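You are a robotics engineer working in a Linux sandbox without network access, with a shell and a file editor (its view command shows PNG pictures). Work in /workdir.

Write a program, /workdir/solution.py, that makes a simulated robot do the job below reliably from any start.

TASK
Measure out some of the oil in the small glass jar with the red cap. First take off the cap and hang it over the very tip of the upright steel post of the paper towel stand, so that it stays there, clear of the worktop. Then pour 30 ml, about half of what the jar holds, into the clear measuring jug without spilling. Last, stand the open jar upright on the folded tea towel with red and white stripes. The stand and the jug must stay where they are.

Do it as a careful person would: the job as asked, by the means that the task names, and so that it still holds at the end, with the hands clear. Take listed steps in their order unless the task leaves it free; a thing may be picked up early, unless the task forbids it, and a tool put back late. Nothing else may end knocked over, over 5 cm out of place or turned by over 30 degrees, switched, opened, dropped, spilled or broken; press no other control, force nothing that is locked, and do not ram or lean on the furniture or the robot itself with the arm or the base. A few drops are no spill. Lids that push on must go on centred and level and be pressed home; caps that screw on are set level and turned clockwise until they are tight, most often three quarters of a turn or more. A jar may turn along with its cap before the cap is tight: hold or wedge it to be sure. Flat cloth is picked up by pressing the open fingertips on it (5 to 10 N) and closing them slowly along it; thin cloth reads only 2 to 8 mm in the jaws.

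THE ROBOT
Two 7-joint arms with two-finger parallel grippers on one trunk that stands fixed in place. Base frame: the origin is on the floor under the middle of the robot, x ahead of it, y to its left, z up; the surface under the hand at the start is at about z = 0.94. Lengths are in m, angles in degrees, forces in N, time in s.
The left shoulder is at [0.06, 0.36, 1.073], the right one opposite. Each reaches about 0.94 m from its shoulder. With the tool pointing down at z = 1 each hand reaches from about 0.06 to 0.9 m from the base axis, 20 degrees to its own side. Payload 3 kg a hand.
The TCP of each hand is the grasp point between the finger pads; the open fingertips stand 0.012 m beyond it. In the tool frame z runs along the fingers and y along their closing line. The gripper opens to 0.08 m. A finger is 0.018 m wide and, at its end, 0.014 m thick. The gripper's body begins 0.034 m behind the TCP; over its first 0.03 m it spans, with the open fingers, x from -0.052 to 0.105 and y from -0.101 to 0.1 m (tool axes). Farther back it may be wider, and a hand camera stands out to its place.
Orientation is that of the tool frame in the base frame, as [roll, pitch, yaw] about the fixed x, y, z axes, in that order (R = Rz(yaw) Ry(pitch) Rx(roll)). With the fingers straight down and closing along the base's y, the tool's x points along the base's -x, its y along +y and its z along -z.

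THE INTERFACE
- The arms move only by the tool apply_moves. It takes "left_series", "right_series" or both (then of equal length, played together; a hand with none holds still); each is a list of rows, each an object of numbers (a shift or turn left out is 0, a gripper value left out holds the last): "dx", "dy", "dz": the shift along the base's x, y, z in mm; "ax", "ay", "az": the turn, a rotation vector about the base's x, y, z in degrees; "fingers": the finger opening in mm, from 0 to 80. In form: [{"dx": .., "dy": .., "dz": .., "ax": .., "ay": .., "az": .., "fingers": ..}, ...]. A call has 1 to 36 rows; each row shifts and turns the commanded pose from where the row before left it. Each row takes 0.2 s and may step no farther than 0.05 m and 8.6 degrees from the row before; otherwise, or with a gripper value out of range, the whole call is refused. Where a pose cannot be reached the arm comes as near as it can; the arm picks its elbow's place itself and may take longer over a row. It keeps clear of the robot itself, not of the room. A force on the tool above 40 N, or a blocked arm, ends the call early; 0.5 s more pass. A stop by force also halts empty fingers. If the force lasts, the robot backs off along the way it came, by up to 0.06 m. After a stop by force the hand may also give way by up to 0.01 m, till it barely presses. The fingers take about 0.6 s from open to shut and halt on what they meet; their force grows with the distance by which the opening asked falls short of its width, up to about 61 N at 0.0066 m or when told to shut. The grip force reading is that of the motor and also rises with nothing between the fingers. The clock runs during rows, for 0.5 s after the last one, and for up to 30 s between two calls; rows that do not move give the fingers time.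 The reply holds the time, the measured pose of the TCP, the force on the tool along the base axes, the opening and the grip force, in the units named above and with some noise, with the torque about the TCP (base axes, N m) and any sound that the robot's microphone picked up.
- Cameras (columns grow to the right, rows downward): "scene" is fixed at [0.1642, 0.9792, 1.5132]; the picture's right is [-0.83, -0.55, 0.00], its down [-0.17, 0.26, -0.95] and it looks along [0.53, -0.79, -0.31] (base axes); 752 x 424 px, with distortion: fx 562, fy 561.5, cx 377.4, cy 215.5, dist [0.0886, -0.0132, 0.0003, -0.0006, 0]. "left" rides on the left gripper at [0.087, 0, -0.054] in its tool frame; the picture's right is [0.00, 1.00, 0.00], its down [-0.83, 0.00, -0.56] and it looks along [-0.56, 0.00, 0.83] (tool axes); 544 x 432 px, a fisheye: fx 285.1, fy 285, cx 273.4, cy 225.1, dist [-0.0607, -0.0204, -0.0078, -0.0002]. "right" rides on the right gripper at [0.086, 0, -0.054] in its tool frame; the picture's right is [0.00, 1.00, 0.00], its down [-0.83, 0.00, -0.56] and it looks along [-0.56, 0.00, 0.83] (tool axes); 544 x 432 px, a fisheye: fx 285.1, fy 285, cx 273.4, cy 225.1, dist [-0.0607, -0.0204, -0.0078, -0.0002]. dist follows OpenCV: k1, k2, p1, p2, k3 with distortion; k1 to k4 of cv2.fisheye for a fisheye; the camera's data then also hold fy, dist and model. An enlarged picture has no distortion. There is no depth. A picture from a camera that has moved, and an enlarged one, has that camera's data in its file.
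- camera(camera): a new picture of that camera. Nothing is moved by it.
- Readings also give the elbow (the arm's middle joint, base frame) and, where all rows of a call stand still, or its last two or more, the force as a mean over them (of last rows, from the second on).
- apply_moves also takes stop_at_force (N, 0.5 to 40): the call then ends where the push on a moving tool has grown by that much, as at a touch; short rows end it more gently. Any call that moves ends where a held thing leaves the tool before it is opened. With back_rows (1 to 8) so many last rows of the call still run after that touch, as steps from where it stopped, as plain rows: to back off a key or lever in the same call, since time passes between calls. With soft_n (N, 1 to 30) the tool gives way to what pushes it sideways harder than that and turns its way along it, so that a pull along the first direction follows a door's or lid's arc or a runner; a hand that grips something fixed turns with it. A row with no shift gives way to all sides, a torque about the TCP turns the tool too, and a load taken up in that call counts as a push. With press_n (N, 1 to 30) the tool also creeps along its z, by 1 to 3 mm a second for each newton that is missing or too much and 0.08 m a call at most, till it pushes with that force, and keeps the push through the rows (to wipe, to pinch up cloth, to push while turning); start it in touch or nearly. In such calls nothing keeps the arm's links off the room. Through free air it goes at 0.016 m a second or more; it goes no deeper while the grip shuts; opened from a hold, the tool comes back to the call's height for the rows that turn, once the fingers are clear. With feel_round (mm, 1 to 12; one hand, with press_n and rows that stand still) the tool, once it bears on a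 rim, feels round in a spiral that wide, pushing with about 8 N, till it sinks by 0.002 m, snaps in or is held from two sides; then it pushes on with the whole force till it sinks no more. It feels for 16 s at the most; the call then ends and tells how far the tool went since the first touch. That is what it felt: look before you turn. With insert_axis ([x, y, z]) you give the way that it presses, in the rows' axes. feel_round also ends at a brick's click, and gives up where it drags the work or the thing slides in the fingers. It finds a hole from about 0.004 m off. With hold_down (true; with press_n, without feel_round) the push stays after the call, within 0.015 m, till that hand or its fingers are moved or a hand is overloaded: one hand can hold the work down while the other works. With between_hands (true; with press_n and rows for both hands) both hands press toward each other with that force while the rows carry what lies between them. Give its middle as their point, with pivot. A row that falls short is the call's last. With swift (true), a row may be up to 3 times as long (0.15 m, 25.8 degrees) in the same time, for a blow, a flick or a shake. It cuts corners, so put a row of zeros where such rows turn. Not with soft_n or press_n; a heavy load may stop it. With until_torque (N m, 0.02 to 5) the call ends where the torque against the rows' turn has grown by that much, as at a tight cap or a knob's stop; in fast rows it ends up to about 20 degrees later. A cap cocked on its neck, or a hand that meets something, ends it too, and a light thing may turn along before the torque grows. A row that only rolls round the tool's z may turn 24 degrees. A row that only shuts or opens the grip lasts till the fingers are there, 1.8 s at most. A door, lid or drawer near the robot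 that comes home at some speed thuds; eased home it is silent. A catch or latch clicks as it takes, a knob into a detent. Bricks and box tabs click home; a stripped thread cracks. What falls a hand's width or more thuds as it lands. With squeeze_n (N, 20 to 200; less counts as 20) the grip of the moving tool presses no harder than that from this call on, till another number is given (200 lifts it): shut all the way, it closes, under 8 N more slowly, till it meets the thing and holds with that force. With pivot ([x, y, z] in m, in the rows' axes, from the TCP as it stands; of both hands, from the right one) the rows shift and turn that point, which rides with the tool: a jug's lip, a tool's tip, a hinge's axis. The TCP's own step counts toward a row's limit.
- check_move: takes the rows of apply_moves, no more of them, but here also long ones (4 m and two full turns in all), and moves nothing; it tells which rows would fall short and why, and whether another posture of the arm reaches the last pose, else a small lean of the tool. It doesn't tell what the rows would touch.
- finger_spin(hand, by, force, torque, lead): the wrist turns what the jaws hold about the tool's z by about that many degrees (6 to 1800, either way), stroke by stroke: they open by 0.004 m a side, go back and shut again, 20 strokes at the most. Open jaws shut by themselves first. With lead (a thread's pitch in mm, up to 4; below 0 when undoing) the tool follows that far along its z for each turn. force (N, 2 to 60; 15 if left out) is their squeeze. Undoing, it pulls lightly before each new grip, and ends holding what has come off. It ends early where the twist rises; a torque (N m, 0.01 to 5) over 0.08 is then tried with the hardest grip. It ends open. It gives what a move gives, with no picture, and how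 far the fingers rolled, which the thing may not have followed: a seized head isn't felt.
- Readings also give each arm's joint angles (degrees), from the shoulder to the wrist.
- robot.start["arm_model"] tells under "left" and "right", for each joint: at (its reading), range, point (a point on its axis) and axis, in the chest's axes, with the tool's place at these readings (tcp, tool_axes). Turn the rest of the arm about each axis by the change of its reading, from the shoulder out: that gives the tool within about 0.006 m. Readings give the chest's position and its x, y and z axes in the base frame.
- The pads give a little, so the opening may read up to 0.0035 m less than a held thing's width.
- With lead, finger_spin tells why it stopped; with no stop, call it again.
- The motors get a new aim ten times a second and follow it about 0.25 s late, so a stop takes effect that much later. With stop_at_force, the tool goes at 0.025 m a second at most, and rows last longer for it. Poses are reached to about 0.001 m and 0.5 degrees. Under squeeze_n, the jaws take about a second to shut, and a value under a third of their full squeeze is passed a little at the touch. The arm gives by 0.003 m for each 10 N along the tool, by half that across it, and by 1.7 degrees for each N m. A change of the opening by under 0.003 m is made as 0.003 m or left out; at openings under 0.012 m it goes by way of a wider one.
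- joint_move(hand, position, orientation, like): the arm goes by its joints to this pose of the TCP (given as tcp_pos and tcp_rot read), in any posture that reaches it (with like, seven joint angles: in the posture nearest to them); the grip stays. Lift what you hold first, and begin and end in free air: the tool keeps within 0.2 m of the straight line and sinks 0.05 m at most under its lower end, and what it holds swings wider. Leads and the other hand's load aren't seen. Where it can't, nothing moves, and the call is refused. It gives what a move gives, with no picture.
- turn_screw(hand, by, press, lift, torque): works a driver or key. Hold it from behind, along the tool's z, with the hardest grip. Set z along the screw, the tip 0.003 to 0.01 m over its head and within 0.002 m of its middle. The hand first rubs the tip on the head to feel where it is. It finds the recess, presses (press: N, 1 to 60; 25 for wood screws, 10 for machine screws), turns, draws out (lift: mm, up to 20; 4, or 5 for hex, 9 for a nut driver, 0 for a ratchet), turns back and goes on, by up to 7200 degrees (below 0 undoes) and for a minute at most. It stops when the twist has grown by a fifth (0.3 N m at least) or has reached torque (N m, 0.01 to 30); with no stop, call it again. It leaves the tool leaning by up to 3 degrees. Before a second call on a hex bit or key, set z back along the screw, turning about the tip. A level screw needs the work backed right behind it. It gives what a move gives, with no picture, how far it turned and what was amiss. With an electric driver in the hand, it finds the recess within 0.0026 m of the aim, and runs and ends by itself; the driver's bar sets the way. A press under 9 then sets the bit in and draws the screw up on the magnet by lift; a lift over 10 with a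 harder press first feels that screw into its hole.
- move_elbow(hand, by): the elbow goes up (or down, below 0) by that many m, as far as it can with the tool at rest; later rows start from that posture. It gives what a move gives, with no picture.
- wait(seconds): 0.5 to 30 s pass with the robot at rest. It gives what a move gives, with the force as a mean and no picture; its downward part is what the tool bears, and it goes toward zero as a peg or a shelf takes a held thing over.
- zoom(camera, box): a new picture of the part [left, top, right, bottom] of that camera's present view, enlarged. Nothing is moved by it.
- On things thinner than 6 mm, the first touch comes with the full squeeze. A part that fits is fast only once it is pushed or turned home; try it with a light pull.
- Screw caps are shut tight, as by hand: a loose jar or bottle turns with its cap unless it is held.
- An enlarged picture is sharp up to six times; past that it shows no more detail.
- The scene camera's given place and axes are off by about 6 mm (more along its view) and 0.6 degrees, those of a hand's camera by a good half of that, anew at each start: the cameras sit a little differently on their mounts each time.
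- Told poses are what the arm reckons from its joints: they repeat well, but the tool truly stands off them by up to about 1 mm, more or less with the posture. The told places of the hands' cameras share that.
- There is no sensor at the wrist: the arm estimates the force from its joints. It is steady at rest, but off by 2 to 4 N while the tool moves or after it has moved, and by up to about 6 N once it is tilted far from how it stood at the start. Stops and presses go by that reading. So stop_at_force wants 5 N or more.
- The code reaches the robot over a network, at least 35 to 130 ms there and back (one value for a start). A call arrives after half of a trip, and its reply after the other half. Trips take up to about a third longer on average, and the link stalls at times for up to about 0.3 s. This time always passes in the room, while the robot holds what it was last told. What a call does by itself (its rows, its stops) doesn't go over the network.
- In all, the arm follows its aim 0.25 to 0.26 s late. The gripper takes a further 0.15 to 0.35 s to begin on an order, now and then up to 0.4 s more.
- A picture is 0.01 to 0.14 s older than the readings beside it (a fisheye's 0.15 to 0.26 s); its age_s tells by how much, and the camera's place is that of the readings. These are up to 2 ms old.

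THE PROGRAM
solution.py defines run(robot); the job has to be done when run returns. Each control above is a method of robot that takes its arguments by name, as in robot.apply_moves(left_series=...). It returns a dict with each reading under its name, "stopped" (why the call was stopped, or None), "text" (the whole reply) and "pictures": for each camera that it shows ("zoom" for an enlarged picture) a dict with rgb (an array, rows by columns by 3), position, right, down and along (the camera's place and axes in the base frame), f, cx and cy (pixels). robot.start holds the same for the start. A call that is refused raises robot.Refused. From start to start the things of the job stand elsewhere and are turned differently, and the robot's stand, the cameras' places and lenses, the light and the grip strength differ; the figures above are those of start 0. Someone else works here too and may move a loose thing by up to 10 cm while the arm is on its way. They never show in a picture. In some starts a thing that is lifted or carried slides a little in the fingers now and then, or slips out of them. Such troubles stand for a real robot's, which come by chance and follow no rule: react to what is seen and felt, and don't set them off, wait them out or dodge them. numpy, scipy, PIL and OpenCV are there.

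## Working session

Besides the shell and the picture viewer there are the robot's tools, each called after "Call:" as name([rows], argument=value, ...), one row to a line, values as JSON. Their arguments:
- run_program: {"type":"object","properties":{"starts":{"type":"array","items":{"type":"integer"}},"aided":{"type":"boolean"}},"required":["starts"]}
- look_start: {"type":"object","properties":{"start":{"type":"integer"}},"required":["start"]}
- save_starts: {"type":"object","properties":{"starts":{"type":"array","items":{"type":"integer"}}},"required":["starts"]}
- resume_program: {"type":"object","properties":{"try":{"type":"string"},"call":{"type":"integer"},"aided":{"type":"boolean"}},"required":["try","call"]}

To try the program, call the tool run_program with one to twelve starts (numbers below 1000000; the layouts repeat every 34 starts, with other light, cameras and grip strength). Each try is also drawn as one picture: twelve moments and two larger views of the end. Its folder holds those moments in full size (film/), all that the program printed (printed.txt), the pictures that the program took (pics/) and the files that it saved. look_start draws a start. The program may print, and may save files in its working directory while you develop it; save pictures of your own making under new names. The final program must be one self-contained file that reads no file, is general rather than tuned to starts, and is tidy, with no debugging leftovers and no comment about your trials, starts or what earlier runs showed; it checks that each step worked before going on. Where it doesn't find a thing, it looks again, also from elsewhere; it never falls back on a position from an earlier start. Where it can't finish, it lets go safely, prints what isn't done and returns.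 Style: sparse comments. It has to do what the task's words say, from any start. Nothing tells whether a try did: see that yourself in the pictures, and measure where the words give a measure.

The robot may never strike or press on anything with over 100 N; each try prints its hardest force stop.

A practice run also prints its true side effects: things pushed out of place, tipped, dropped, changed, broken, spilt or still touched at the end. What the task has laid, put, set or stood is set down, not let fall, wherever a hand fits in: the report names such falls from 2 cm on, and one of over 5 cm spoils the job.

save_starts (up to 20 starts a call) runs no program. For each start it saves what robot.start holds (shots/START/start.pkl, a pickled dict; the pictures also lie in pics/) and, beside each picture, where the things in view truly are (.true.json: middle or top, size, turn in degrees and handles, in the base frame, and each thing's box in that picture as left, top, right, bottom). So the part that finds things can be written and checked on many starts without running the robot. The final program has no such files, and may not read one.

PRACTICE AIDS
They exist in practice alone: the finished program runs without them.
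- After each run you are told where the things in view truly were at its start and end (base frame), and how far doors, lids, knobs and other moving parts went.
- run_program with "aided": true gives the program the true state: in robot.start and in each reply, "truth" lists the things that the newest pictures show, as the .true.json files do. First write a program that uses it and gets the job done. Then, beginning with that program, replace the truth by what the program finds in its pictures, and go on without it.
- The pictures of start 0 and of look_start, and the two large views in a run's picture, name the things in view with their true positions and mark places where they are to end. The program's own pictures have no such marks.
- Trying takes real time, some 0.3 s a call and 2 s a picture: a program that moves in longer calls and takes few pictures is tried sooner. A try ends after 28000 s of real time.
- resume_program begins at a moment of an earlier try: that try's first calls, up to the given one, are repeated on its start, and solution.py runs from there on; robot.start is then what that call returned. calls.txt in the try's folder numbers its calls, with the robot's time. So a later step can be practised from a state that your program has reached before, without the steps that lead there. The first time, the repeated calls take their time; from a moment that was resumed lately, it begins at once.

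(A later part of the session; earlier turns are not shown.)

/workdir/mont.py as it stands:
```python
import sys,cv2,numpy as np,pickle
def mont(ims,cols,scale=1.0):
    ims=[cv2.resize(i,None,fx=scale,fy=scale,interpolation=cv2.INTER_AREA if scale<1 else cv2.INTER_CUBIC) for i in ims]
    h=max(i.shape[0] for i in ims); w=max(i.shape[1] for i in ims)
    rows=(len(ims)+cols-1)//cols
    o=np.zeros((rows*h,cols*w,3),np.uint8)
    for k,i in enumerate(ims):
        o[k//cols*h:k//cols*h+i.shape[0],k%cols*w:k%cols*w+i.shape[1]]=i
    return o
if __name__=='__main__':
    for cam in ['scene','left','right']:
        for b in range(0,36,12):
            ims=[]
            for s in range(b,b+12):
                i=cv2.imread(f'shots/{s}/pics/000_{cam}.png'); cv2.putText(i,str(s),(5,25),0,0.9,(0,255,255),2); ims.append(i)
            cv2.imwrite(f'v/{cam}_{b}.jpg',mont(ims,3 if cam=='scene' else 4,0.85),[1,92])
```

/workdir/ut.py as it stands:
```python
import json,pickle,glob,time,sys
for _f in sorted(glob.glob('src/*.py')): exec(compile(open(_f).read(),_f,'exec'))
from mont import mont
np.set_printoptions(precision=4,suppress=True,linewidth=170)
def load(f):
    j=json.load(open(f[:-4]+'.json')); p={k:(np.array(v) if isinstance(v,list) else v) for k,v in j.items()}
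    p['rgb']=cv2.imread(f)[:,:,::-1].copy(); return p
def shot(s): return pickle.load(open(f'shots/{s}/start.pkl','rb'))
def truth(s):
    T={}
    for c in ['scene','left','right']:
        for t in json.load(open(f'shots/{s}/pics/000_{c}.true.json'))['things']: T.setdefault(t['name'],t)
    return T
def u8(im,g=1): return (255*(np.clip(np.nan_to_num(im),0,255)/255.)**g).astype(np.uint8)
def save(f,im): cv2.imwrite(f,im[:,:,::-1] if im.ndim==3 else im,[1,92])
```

```bash
cd /workdir && cat src/h_job.py src/i_run.py
```

```text
# ---------------------------------------------------------------- the job

WANTED = 30.0
ML_PER_METRE = 1e6 * np.pi * OIL_RADIUS ** 2
# The height of the oil that stays in the jar when it is held at a tilt for five seconds.
KEPT_LEVELS, KEPT_AT_TILT = [0.008, 0.016, 0.022, 0.028, 0.0417, 0.066], [96, 91, 88, 85, 80, 71]
STATION = np.array([0.40, 0.0, 1.265])      # the jar's foot, where both hands work on it
INWARD = {"left": -90, "right": 90}
GRIP_HEIGHT = {"left": 0.042, "right": 0.02}
NECK_GRIP, CAP_GRIP = 0.099, 0.01


class Job(Eyes):
    def __init__(self, robot):
        super().__init__(robot)
        self.capper, self.holder = "right", "left"
        self.held = {}      # hand: the jar's foot and axis in its tool frame

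    def jar(self, hand):
        place, axes = self.told[hand]
        return place + axes @ self.held[hand][0]

    def hold_jar(self, hand, foot):
        place, axes = self.told[hand]
        foot, axis = self.held[hand] = (foot - place) @ axes, UP @ axes
        self.load[hand] = np.array([[*(foot + h * axis), 0.026] for h in (0.02, 0.05, 0.085)])
        self.upright[hand] = axis

    def let_go(self, hand, millimetres=80):
        self.grip(hand, millimetres)
        self.held.pop(hand, None)
        self.load[hand], self.upright[hand] = np.zeros((0, 4)), None

    def holds(self, hand, radius):
        return abs(self.width(hand) + 0.001 - 2 * radius) < 0.004

    def shut_on(self, hand, radius, squeeze=200):
        self.grip(hand, 0, squeeze)
        return self.holds(hand, radius)

    def shift(self, hand, by, **options):
        place, axes = self.told[hand]
        self.slide(hand, (place + by, axes), **options)

    def back_off(self, hand, length=0.09):
        self.shift(hand, -length * self.told[hand][1][:, 2])

    def approach(self, hand, place):
        """Come to a place along the fingers, watching for anything in the way."""
        axes = self.told[hand][1]
        self.slide(hand, (place - 0.04 * axes[:, 2], axes))
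        if self.feel(hand, 0.04 * axes[:, 2], 10, step=0.004):
            self.back_off(hand, 0.04)
            return False
        return True

    def hang_options(self, hand, pitch):
        options, tip = [], self.tip
        for swing in range(-75, 76, 15):
            azimuth = self.facing(hand, tip) + swing
            axes, back = tool_axes(azimuth, pitch), tip + 0.03 * UP - 0.06 * heading(azimuth)
            places = [back + 0.035 * axes[:, 1], back, back - 0.035 * axes[:, 1], tip + 0.025 * UP,
                      tip - 0.007 * UP, tip - 0.007 * UP - 0.07 * axes[:, 2]]
            options.append((abs(swing) / 100, [(place, axes) for place in places]))
        return options

    def share_work(self):
        """The right hand sees to the cap, unless the post is beyond it."""
        for hand, pitch in itertools.product(("right", "left"), (35, 22)):
            if self.choose(hand, self.hang_options(hand, pitch), ("post", "alone"), seeds=60):
                self.capper, self.holder, self.hang_pitch = hand, OTHER[hand], pitch
                return
        raise Trouble("the post is out of reach")

    def park(self, hand):
        """Draw a hand back to its own side."""
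        place = self.arms[hand].shoulder + [0.36, 0, 0.3] - 0.03 * heading(INWARD[hand])
        self.reach(hand, [(abs(swing) / 60, [(place, tool_axes(INWARD[hand] / 3 + swing, 60))])
                          for swing in (0, -30, 30)])

    def stand_by(self, hand):
        """Wait beside the station, looking at it."""
        options = []
        for swing in (0, -10, 10):
            axes = tool_axes(INWARD[hand] + swing, 0)
            place = STATION + GRIP_HEIGHT[hand] * UP
            options.append((abs(swing) / 20, [(place - 0.12 * axes[:, 2], axes), (place, axes)]))
        self.reach(hand, options, ("hand",))

    def pick_jar(self):
        hand = self.capper
        for _ in range(6):
            place, facing, options = self.cap - CAP_GRIP * UP, self.facing(hand, self.cap), []
            for pitch, swing, side in itertools.product((90, 70, 55), range(-140, 141, 20), (-90, 90)):
                first, axes = tool_axes(facing + swing + side, pitch), tool_axes(facing + swing, pitch)
                options.append(((90 - pitch) / 20 + (abs(swing) + abs(swing + side)) / 300,
                                [(place - 0.08 * first[:, 2], first), (place - 0.08 * axes[:, 2], axes),
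                                 (place, axes)]))
            _, second, _ = self.reach(hand, options, ("jar",))
            if self.centre_cap(hand, second) and self.approach(hand, self.cap - CAP_GRIP * UP):
                top = self.see_cap(hand, self.cap, SHUT_CAP, 0.006 * LEVEL, 0.5)
                if top is not None and np.linalg.norm(top - self.cap) < 0.005 and self.lift_jar():
                    return
                self.let_go(hand)
                self.slide(hand, second)
            self.find_jar([self.look(hand)], hand, self.cap)
        raise Trouble("the jar could not be picked up")

    def lift_jar(self):
        hand = self.capper
        if not self.shut_on(hand, CAP_RADIUS):
            return False
        self.hold_jar(hand, self.cap - CAP_TOP * UP)
        try:
            self.shift(hand, 0.02 * UP, step=0.004)
            self.shift(hand, 0.06 * UP)
        except Trouble:
            return False
        if self.holds(hand, CAP_RADIUS):
            del self.columns["jar"]
        return self.holds(hand, CAP_RADIUS)

    def present(self, swings):
        """Bring the jar, held by its cap, to the station."""
        hand = self.capper
        options, now = [], self.told[hand][1]
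        for penalty, swing in swings:
            axes = turn(UP, swing) @ now
            place = STATION - axes @ self.held[hand][0]
            options.append((penalty, [(place, axes), (place - 0.04 * axes[:, 2], axes)]))
        self.reach(hand, options)

    def hanging_foot(self):
        """The foot of the jar that hangs by its cap, which may have slid down in the fingers."""
        hand = self.capper
        guess = self.jar(hand) + (CAP_TOP - 0.004) * UP
        top = self.see_cap(hand, guess, SHUT_CAP, [0.012 * UP], 0.25)
        if not self.holds(hand, CAP_RADIUS):
            raise Trouble("the jar is no longer in the hand")
        if top is not None:
            self.hold_jar(hand, top - CAP_TOP * UP)
        return self.jar(hand)

    def give_to_holder(self):
        """The label is turned to the left hand's side, so that the right camera will see the oil."""
        hand = self.holder
        inward = INWARD[self.capper] + 90 - azimuth_of(self.told[self.capper][1][:, 1])
        self.present([(abs(swing) / 100, inward + swing) for swing in range(-180, 180, 30)])
        for tolerance in (20, 30, 45, 181):
            self.stand_by(hand)
            foot = self.hanging_foot()
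            label, seen, shown = fit_label(self.look(hand, foot + 0.055 * UP, 0.13), foot)
            wrong = (INWARD["right"] - label + 180) % 360 - 180
            if abs(wrong) < tolerance:
                break
            self.present([(abs(swing) / 20, wrong + swing) for swing in range(-45, 46, 15)])
        if shown > 0.5:
            self.lens_shift[hand] += (foot - seen) @ self.told[hand][1]
        self.take_jar(hand, foot, GRIP_HEIGHT[hand], JAR_RADIUS)

    def take_jar(self, hand, foot, height, radius):
        place = foot + height * UP + 0.002 * self.told[hand][1][:, 2]
        for _ in range(2):
            if self.approach(hand, place) and self.shut_on(hand, radius):
                self.hold_jar(hand, foot)
                self.let_go(OTHER[hand])
                return
            self.let_go(hand)
        raise Trouble(f"the {hand} hand could not take the jar")

    def unscrew(self):
        hand = self.capper
        top = self.jar(self.holder) + CAP_TOP * UP
        self.back_off(hand, 0.04)
        options = [(abs(swing) / 300, [(top + 0.035 * UP, tool_axes(INWARD[hand] + swing, 90)),
                                       (top - 0.005 * UP, tool_axes(INWARD[hand] + swing, 90)),
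                                       (top - 0.005 * UP, tool_axes(INWARD[hand] + swing + 90, 90))])
                   for swing in range(-180, 180, 30)]
        axes = self.reach(hand, options, ("hand",))[0][1]
        top = self.see_cap(hand, top, SHUT_CAP, np.diag([0.008, 0.008, 0.016]))
        if top is None or not self.approach(hand, top - 0.005 * UP) or not self.shut_on(hand, CAP_RADIUS):
            raise Trouble("the cap could not be gripped")
        self.hold_jar(self.holder, top - CAP_TOP * UP)
        self.slide(hand, (self.told[hand][0], turn(UP, 70) @ axes), swing=4)
        for _ in range(4):
            self.call("finger_spin", hand=hand, by=-720, lead=-3, force=30)
            self.told[hand] = self.pose(hand)
            if self.shut_on(hand, CAP_RADIUS, 30) and not self.feel(hand, 0.012 * UP, 14):
                return
        raise Trouble("the cap did not come off")

    def regrip_cap(self):
        """Rest the loose cap on the jar and take it again from the side, to reach the post."""
        hand = self.capper
        self.feel(hand, -0.03 * UP, 6)
        self.let_go(hand, 70)
        top = self.jar(self.holder) + LOOSE_CAP_TOP * UP
        self.back_off(hand, 0.06)
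        options = []
        for swing in (0, -20, 20, -40, 40):
            axes, place = tool_axes(INWARD[hand] + swing, self.hang_pitch), top - 0.007 * UP
            options.append((abs(swing) / 60, [(place - 0.07 * axes[:, 2], axes), (place, axes),
                                              (place + 0.04 * UP, axes)]))
        axes = self.reach(hand, options, ("hand",))[0][1]
        top = self.see_cap(hand, top, LOOSE_CAP, [0.005 * axes[:, 1], 0.015 * UP], 0.4)
        if top is None or not self.approach(hand, top - 0.007 * UP) or not self.shut_on(hand, CAP_RADIUS, 30):
            raise Trouble("the loose cap could not be gripped")
        self.shift(hand, 0.04 * UP, step=0.005)
        self.load[hand] = np.array([[0, 0, 0, 0.023]])
        self.back_off(hand, 0.06)

    def hang_cap(self):
        hand = self.capper
        for _ in range(4):
            poses = self.reach(hand, self.hang_options(hand, self.hang_pitch), ("post",))
            if not self.see_post(hand, poses[:3]):
                self.find_post([], hand, self.tip)
                continue
            place = self.told[hand][0]
            top = self.see_cap(hand, place + 0.005 * UP, LOOSE_CAP, [0.008 * UP], 0.3)
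            if top is None or not self.holds(hand, CAP_RADIUS):
                raise Trouble("the cap is no longer in the hand")
            self.shift(hand, self.tip + 0.032 * UP - top)
            met = self.feel(hand, -0.038 * UP, 6)
            if met and self.told[hand][0][2] + top[2] - place[2] < self.tip[2] + 0.007:
                break
            self.shift(hand, 0.04 * UP)
        else:
            raise Trouble("the cap could not be set on the post")
        self.let_go(hand, 60)
        self.back_off(hand, 0.07)
        if self.see_cap(hand, self.tip + 0.002 * UP, LOOSE_CAP, 0.005 * np.eye(3), 0.25) is None:
            raise Trouble("the cap did not stay on the post")
        self.grip(hand, 80)

    def pass_jar(self, hand):
        """This hand takes the jar by its body from the other."""
        self.stand_by(hand)
        foot = self.jar(OTHER[hand])
        foot[2] = self.see_ring(hand, foot)[0][2]
        taken = self.told[OTHER[hand]][0][2] - foot[2]
        free = [h for h in np.arange(0.016, 0.067, 0.001) if abs(h - taken) > 0.0235]
        self.take_jar(hand, foot, min(free, key=lambda h: abs(h - GRIP_HEIGHT[hand])), JAR_RADIUS)
        self.back_off(OTHER[hand])

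    def pour_pose(self, azimuth, tilt, away=0.0):
        """The left hand's pose that has the jar's lip over the jug and all of the jar above the rim."""
        foot, axis = self.held["left"]
        axes = tool_axes(azimuth, tilt)
        lip = foot + JAR_HEIGHT * axis + NECK_RADIUS * np.cross([0, 1, 0], axis)
        height = 0.019 + JAR_HEIGHT * max(0, np.cos(np.radians(tilt))) + away
        return self.jug - (0.008 + away / 3) * heading(azimuth) + height * UP - axes @ lip, axes

    def show_jar(self):
        """The left hand holds the jar upright at the station."""
        axes = tool_axes(INWARD["left"], 0)
        place = STATION - axes @ self.held["left"][0]
        if gap(self.told["left"], (place, axes))[0] > 0.02:
            self.reach("left", [(0, [(place - 0.05 * axes[:, 2], axes), (place, axes)])], ("hand",))
        self.slide("left", (place, axes))

    def measure_oil(self, expected):
        """The height of the oil in the jar, seen by the right camera from just below it."""
        self.show_jar()
        for swing in (0, 0, -20, 20):
            foot, options = self.jar("left"), []
            for aside in (0, -10, 10):
                azimuth = INWARD["right"] + swing + aside
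                eye = foot + (expected - 0.012) * UP - 0.17 * heading(azimuth)
                options.append((abs(aside) / 20, [(eye - tool_axes(azimuth, 34) @ LENS, tool_axes(azimuth, 34))]))
            self.reach("right", options)
            self.call("wait", seconds=1.5)
            seen, picture = self.see_ring("right", foot)
            self.hold_jar("left", np.r_[foot[:2], seen[2]])
            level, fit = fit_level(picture, seen, expected - 0.016, min(expected + 0.02, 0.068))
            if fit > 0.12:
                if 0.003 < seen[2] + level - picture["position"][2] < 0.024:
                    return level
                expected = level
        raise Trouble("the oil's level was not seen")

    def tip_jar(self, tilt):
        """Hold the jar over the jug at this tilt, once the jug has been seen to be there."""
        self.back_off("left", 0.05)
        for attempt in range(3):
            facing = self.facing("left", self.jug)
            options = [(abs(swing + 45) / 200,
                        [self.pour_pose(facing + swing, t, away)
                         for t, away in ((25, 0.1), (55, 0.13), (55, 0), (75, 0), (95, 0))])
                       for swing in range(-120, 121, 15)]
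            hover, high, low, _, _ = self.reach("left", options, ("jug",))
            self.slide("left", high)
            if attempt == 2 or self.jug_stayed("left"):
                break
            self.slide("left", hover)
            self.park("left")
            self.find_jug([], "right", self.jug)
            self.park("right")
        azimuth = azimuth_of(hover[1][:, 2])
        self.slide("left", low)
        self.play("left", [self.pour_pose(azimuth, t) for t in np.linspace(55, tilt, int((tilt - 55) / 1.5) + 2)])
        self.call("wait", seconds=5)
        self.play("left", [self.pour_pose(azimuth, t) for t in np.linspace(tilt, 55, 10)])
        self.slide("left", hover)

    def pour(self):
        """Pour a little short, measure, and top up."""
        level = full = self.measure_oil(0.05)
        goal, bias, spare = full - WANTED / ML_PER_METRE, 0.0, 0.005
        for _ in range(6):
            tilt = np.interp(goal + spare, KEPT_LEVELS, KEPT_AT_TILT) + bias
            self.tip_jar(tilt)
            level = self.measure_oil(goal + spare)
            self.poured = (full - level) * ML_PER_METRE
            if self.poured > WANTED - 1.5:
                break
            bias, spare = tilt - np.interp(level, KEPT_LEVELS, KEPT_AT_TILT), 0.0003

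    def towel_options(self, pitch):
        options = []
        facing = self.facing("left", self.towel)
        for along, across in itertools.product((0, 0.015, 0.03, 0.045, 0.06), (0, -0.025, 0.025)):
            shift = across * heading(facing + 90) - along * heading(facing)
            if (np.abs(shift @ self.towel_axes)[:2] > TOWEL_HALF - JAR_RADIUS - 0.01).any():
                continue
            for swing in (0, -15, 15, -30, 30, -45, 45):
                axes, place = tool_axes(facing + swing, pitch), self.towel + shift + NECK_GRIP * UP
                places = [place + 0.16 * UP - 0.1 * heading(facing + swing), place + 0.11 * UP, place,
                          place - 0.035 * axes[:, 2], place - 0.035 * axes[:, 2] + 0.08 * UP]
                options.append((30 * np.linalg.norm(shift) + abs(swing) / 200, [(p, axes) for p in places]))
        return options

    def take_neck(self):
        """The left hand takes the jar by its neck, slanting, so that it can reach the towel."""
        self.back_off("right", 0.05)
        self.pass_jar("right")
        plans = [(self.choose("left", self.towel_options(pitch), ("worktop",)), pitch) for pitch in (50, 42, 60)]
        plans = [(best[0] + abs(pitch - 50) / 30, pitch) for best, pitch in plans if best is not None]
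        if not plans:
            raise Trouble("the towel is out of reach")
        self.neck_pitch = min(plans)[1]
        foot, options = self.jar("right"), []
        for swing in (0, -20, 20, -40, 40):
            axes, place = tool_axes(INWARD["left"] + swing, self.neck_pitch), foot + NECK_GRIP * UP
            options.append((abs(swing) / 60, [(place - 0.07 * axes[:, 2], axes), (place, axes)]))
        self.reach("left", options, ("hand",))
        foot[2] = self.see_ring("left", foot)[0][2]
        self.take_jar("left", foot, NECK_GRIP, NECK_RADIUS)
        self.back_off("right", 0.12)

    def stand_jar(self):
        for attempt in range(3):
            _, above, down, _, _ = self.reach("left", self.towel_options(self.neck_pitch), ("worktop",))
            if attempt == 2 or self.towel_stayed("left"):
                break
            self.park("left")
            self.find_towel([], "right", self.towel)
            self.park("right")
        self.slide("left", above)
        self.slide("left", (down[0] + 0.03 * UP, down[1]))
        if not self.feel("left", -0.045 * UP, 6) or not self.holds("left", NECK_RADIUS):
            raise Trouble("the jar did not come to stand")
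        foot = np.r_[self.jar("left")[:2], self.towel[2]]
        self.let_go("left", 60)
        self.back_off("left", 0.035)
        self.shift("left", 0.04 * UP)
        picture = self.look("left", foot + 0.06 * UP, 0.14)
        self.shift("left", 0.06 * UP)
        if fit_label(picture, foot)[2] < 0.25 and fit_ring(picture, foot)[1] < 0.35:
            raise Trouble("the jar was not seen standing")

    def run(self):
        self.survey()
        self.share_work()
        self.park(self.holder)
        self.pick_jar()
        self.give_to_holder()
        self.unscrew()
        self.regrip_cap()
        self.hang_cap()
        if self.holder == "right":
            self.pass_jar("left")
        self.pour()
        self.take_neck()
        self.stand_jar()
import pickle, sys, time, traceback
_LOG = []
_TXT = []


def _say(*a):
    _TXT.append(" ".join(str(x) for x in a))
    with open("dev.txt", "a") as f:
        f.write(_TXT[-1] + "\n")


def _fmt(x):
    if isinstance(x, (tuple, list)):
        return "(" + " ".join(_fmt(y) for y in x) + ")"
    x = np.asarray(x)
    return "yaw%.0f" % azimuth_of(x[:, 0]) if x.shape == (3, 3) and abs(x[2, 2] - 1) < 1e-6 else str(np.round(x, 4).tolist())


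def _wrap(name):
    inner = globals()[name]

    def outer(*a, **k):
        t0 = time.time()
        r = inner(*a, **k)
        _say("     ", name, _fmt(r), "(%.1fs)" % (time.time() - t0))
        return r
    globals()[name] = outer


class DevJob(Job):
    def __init__(self, robot):
        self.T, self.n = {}, 0
        super().__init__(robot)
        self.note(robot.start)

    def note(self, r):
        for t in r.get("truth") or []:
            self.T[t["name"]] = t

    def stack(self):
        f, names = sys._getframe(2), []
        while f and f.f_code.co_name != "run":
            if f.f_code.co_name not in ("call", "play", "travel", "look"):
                names.append(f.f_code.co_name)
            f = f.f_back
        return "/".join(names[::-1])

    def call(self, name, **k):
        r = super().call(name, **k)
        self.note(r)
        self.n += 1
        if name not in ("wait", "camera", "zoom"):
            h = k.get("hand") or ("left" if "left_series" in k else "right")
            l, x = self.reading, ""
            if name == "joint_move":
                x = "dq %.0f" % np.abs(np.array(k["like"]) - l[h + "_joint angles"]).max()
            if name == "finger_spin":
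                x = r["text"][-110:].replace("\n", "|")
            for line in r["text"].split("\n"):
                if "sound" in line.lower() or "heard" in line.lower():
                    x += " " + line
            _say(self.n, self.stack(), name[:5], l["time_s"], h, l[h + "_tcp_pos"], "F", l[h + "_contact_force"], "w",
                 l["left_grip_width"], l["right_grip_width"], r["stopped"] or "", x)
        return r

    def look(self, hand, at=None, size=0.0):
        p = super().look(hand, at, size)
        _LOG.append(dict(tag=self.stack(), hand=hand, n=self.n, pic=p, T=dict(self.T), guess=at, held=dict(self.held),
                         pose={h: self.pose(h) for h in OTHER}, island=self.island,
                         know={k: v for k, v in vars(self).items() if k in ("cap", "tip", "jug", "towel")}))
        with open("log.pkl", "ab") as f:
            pickle.dump(_LOG[-1], f)
        T = self.T
        _say(self.n, "  PIC", self.stack(), hand, {h: (self.jar(h)).round(4).tolist() for h in self.held},
             *(["TRUE foot", (np.array(T["spice jar"]["centre"]) - .0515 * UP).round(4).tolist(), T["spice jar"]["tilt"], T["spice jar"]["yaw"],
                "cap", (np.array(T["lid"]["centre"]) + .009 * UP).round(4).tolist(), T["lid"]["tilt"]] if "lid" in T and "spice jar" in T else []))
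        return p

    def tip_jar(self, tilt):
        _say("TILT %.2f" % tilt)
        print("tilt %.2f" % tilt)
        super().tip_jar(tilt)

    def measure_oil(self, expected):
        level = super().measure_oil(expected)
        _say("LEVEL %.2f" % (level * 1000))
        print("level %.2f" % (level * 1000))
        return level


def run(robot):
    for name in "find_island find_cap find_stand find_jug find_handle find_towel fit_cap fit_ring fit_label fit_level fit_post".split():
        _wrap(name)
    job = DevJob(robot)
    try:
        job.run()
        print("done, poured %.1f" % job.poured, "time", job.reading["time_s"])
    except Trouble as trouble:
        print("TROUBLE", trouble, job.n)
        _say("TROUBLE", trouble)
        for hand in OTHER:
            job.look(hand)
    except Exception:
        print(traceback.format_exc()[-900:])
```

```bash
cd /workdir && ls runs | tail -30 && ls runs/012_start41 runs/012_start41/film | head -50 && cat runs/012_start41/printed.txt | tail -30; cat fake.py; cat ff.sh
```

```text
003_start0
004_start24
005_start24
006_start24
007_start24
008_start1
009_start1
010_start18
010_start19
010_start32
010_start6
011_start34
011_start36
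011_start39
011_start40
011_start41
011_start46
012_start37
012_start38
012_start42
012_start43
012_start44
012_start45
012_start47
012_start52
012_start53
012_start58
012_start63
012_start66
import glob
exec(open('ut.py').read())
F=pickle.load(open('isl.pkl','rb'))
exec(open('old/fakerobot.py').read())
def jugaxis(T):
    c=np.array(T['measuring jug']['centre']); return c-.012*unit((np.array(T['measuring jug']['handles'][0])-c)*[1,1,0])
class FJob(Job):
    def shut_on(s,hand,radius,squeeze=200): s.robot.want=2*radius-.001; return super().shut_on(hand,radius,squeeze)
    def feel(s,hand,shift,force,step=.002):
        if shift[2]<-.015 and abs(shift[0])+abs(shift[1])<1e-6 and force<8: super().feel(hand,shift*.75,force,step); return True
        return super().feel(hand,shift,force,step)
    def choose(s,hand,options,meeting=(),seeds=24):
        b=super().choose(hand,options,meeting,seeds)
        f=sys._getframe(1)
        if f.f_code.co_name=='reach': f=f.f_back
        s.trace.append('%s:%s'%(f.f_code.co_name[:7],'-' if b is None else '%.1f/%d'%(b[0],b[3]*1000)))
        return b
    def centre_cap(s,hand,second): s.slide(hand,second); return True
    def measure_oil(s,e): s.e=e; return super().measure_oil(e)
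def mock(n,j,noise):
    T=truth(n); g=globals(); r=np.random.default_rng(n+int(noise*1e4)); e=lambda: np.r_[r.normal(0,noise,2),0]
    tip=np.r_[T['paper towel stand']['centre'][:2],1.254]+e(); jug=np.r_[jugaxis(T)[:2],1.085]+e(); cap=np.r_[T['lid']['centre'][:2],1.046]+e(); tw=np.r_[T['folded tea towel']['centre'][:2],.954]+e()
    g['find_island']=lambda p:((np.array([F[n][0],F[n][1],0]),turn(UP,np.degrees(F[n][2]))),1)
    g['find_cap']=lambda *a:(cap,1); g['find_stand']=lambda *a:(tip,1); g['find_jug']=lambda *a:(jug,1)
    hd=unit((np.array(T['measuring jug']['handles'][0])-jugaxis(T))*[1,1,0]); g['find_handle']=lambda *a:[turn(UP,d)@hd for d in (-5,0,5)]
    g['find_towel']=lambda *a:((tw,turn(UP,T['folded tea towel']['yaw'])),1)
    g['fit_cap']=lambda p,guess,shape,sp:(guess+(.004*UP if len(sp)==1 and shape==SHUT_CAP else 0),1); g['fit_ring']=lambda p,f:(f.copy(),1); g['fit_post']=lambda p,t:(t,1)
    g['fit_label']=lambda p,f:(j.robot.label(j),f,1)
    def lev(p,f,lo,hi): p['position']=f+(j.e-.012)*UP; return j.e,1
    g['fit_level']=lev
if __name__=='__main__':
  import os
  for n in (map(int,sys.argv[1:]) if sys.argv[1:] else range(34)):
    r=Fake(n); j=FJob(r); j.trace=[]; t0=time.time(); mock(n,j,float(os.environ.get('NOISE',0)))
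    try: j.run(); res='ok'
    except Trouble as e: res='FAIL '+str(e)
    print(n,j.capper,res,r.calls,'%.0fs cpu %.0f'%(r.t,time.time()-t0),' '.join(j.trace),flush=True)
export OMP_NUM_THREADS=1
timeout 550 python3 fake.py $(seq 0 16) > /tmp/f1.txt 2>&1 &
timeout 550 python3 fake.py $(seq 17 33) > /tmp/f2.txt 2>&1; wait
cat /tmp/f1.txt /tmp/f2.txt > /tmp/f.txtls: cannot access 'runs/012_start41': No such file or directory
ls: cannot access 'runs/012_start41/film': No such file or directory
cat: runs/012_start41/printed.txt: No such file or directory
```

```bash
cd /workdir && cat old/fakerobot.py | head -120; cat lg.py; cat ut.py; cat tv.py
```

```text
class Fake:
    fake=True
    class Refused(Exception): pass
    def __init__(s,n):
        s.start=dict(shot(n)); s.n=n
        s.arms={h:Arm(s.start,h) for h in OTHER}; s.q={h:np.radians(s.start[h+'_joint angles']) for h in OTHER}
        s.cmd={h:tuple(x[0] for x in s.arms[h].pose(s.q[h])) for h in OTHER}; s.w={h:.08 for h in OTHER}; s.calls=0; s.lab=None; s.t=0
    def label(s,job):
        az=azimuth_of(job.told[job.capper][1][:,1])
        if s.lab is None: s.lab=s.n*77-az
        return s.lab+az
    def reply(s,stopped=None):
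        s.calls+=1; r={'stopped':stopped,'text':'','time_s':0,'pictures':{'left':s.start['pictures']['left'],'right':s.start['pictures']['right'],'zoom':s.start['pictures']['left']}}
        for h in OTHER:
            p,R=(x[0] for x in s.arms[h].pose(s.q[h]))
            with warnings.catch_warnings():
                warnings.simplefilter('ignore'); e=Rotation.from_matrix(R).as_euler('xyz',degrees=True)
            r.update({h+'_tcp_pos':p,h+'_tcp_rot':e,h+'_joint angles':np.degrees(s.q[h]),h+'_grip_width':s.w[h]})
        return r
    def apply_moves(s,left_series=None,right_series=None,**k):
        h='left' if left_series else 'right'
        for row in left_series or right_series:
            d=np.array([row.get(k,0) for k in ROW_KEYS]); assert np.linalg.norm(d[:3])<50 and np.linalg.norm(d[3:])<8.6
            s.cmd[h]=(s.cmd[h][0]+d[:3]/1000,Rotation.from_rotvec(np.radians(d[3:])).as_matrix()@s.cmd[h][1])
            s.q[h]=s.arms[h].solve(s.cmd[h],s.q[h],20)[0][0]; s.t+=.2
            if 'fingers' in row: s.w[h]=max(row['fingers']/1000,s.want)
        s.t+=.6
        return s.reply()
    want=.038
    def joint_move(s,hand,position,orientation,like):
        s.t+=1+np.abs(np.radians(like)-s.q[hand]).max()*1.5
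        s.q[hand]=np.radians(like); s.cmd[hand]=tuple(x[0] for x in s.arms[hand].pose(s.q[hand])); return s.reply()
    def wait(s,**k): return s.reply()
    camera=zoom=finger_spin=wait
exec(open('ut.py').read())
def logs(pat):
    for f in sorted(glob.glob(f'runs/{pat}/log.pkl')):
        with open(f,'rb') as fh:
            while True:
                try: es=pickle.load(fh)
                except EOFError: break
                for e in (es if isinstance(es,list) else [es]):
                    e['run']=f.split('/')[1]; yield e
def sheet(es,cols=5,scale=.7,out='v/a.jpg',draw=None):
    ims=[]
    for e in es:
        im=np.ascontiguousarray((e['im'] if 'im' in e else e['pic']['rgb'])[::-1,::-1,::-1]); 
        cv2.putText(im,'%s %s %s %s'%(e['run'].replace('start',''),e['n'],e['tag'].split('/')[-1],e.get('note','')),(3,20),0,.7,(0,255,255),2); ims.append(im)
    cv2.imwrite(out,mont(ims,cols,scale),[1,90])
if __name__=='__main__':
    tags=sys.argv[2].split(',') if sys.argv[2:] and sys.argv[2]!='all' else None
    sheet([e for e in logs(sys.argv[1]) if not tags or any(t==str(e['n']) if t.isdigit() else t in e['tag'] for t in tags)],int(sys.argv[3]) if sys.argv[3:] else 5,float(sys.argv[4]) if sys.argv[4:] else .7)
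import json,pickle,glob,time,sys
for _f in sorted(glob.glob('src/*.py')): exec(compile(open(_f).read(),_f,'exec'))
from mont import mont
np.set_printoptions(precision=4,suppress=True,linewidth=170)
def load(f):
    j=json.load(open(f[:-4]+'.json')); p={k:(np.array(v) if isinstance(v,list) else v) for k,v in j.items()}
    p['rgb']=cv2.imread(f)[:,:,::-1].copy(); return p
def shot(s): return pickle.load(open(f'shots/{s}/start.pkl','rb'))
def truth(s):
    T={}
    for c in ['scene','left','right']:
        for t in json.load(open(f'shots/{s}/pics/000_{c}.true.json'))['things']: T.setdefault(t['name'],t)
    return T
def u8(im,g=1): return (255*(np.clip(np.nan_to_num(im),0,255)/255.)**g).astype(np.uint8)
def save(f,im): cv2.imwrite(f,im[:,:,::-1] if im.ndim==3 else im,[1,92])
exec(open('lg.py').read().split("if __name__")[0])
F=pickle.load(open('isl.pkl','rb'))
def startpics(s):
    d=shot(s); pl=Planner(d); P=[]
    B=[pl.balls(h,pl.q[h]) for h in OTHER]; balls=(np.vstack([b[0][0] for b in B]),np.concatenate([b[1] for b in B]))
    return [dict(d['pictures'][h],balls=balls) for h in OTHER]
def isl(s): return (np.array([F[s][0],F[s][1],0]),turn(UP,np.degrees(F[s][2])))
def jugaxis(T):
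    c=np.array(T['measuring jug']['centre']); return c-.012*unit((np.array(T['measuring jug']['handles'][0])-c)*[1,1,0])
def mm(v): return np.round(np.array(v)*1000,1)
SHIFT={}
def calib(run):
    if run not in SHIFT:
        ms=[];Rs=[]
        for e in logs(run):
            if e['tag'] in('hover1','hover2') and 'guess' in e:
                ms.append(fit_cap(e['pic'],e['guess'],SHUT_CAP,(.009,.009,.009))[0]); Rs.append(e['pose'][e['hand']][1]); h=e['hand']; true=np.array(e['T']['lid']['centre'])+.009*UP
        A=np.vstack([np.c_[R,-np.eye(3)[:,:2]] for R in Rs[-2:]]); b=np.concatenate([(WORKTOP+CAP_TOP)*UP-m for m in ms[-2:]])
        x=np.linalg.lstsq(A,b,rcond=None)[0]; SHIFT[run]={h:x[:3],OTHER[h]:np.zeros(3)}
        print(run,'shift',mm(x[:3]),'cap err',mm(x[3:]-true[:2]))
    return SHIFT[run]
def fixed(e):
    p=dict(e['pic']); p['position']=p['position']+e['pose'][e['hand']][1]@calib(e['run'])[e['hand']]; return p
```

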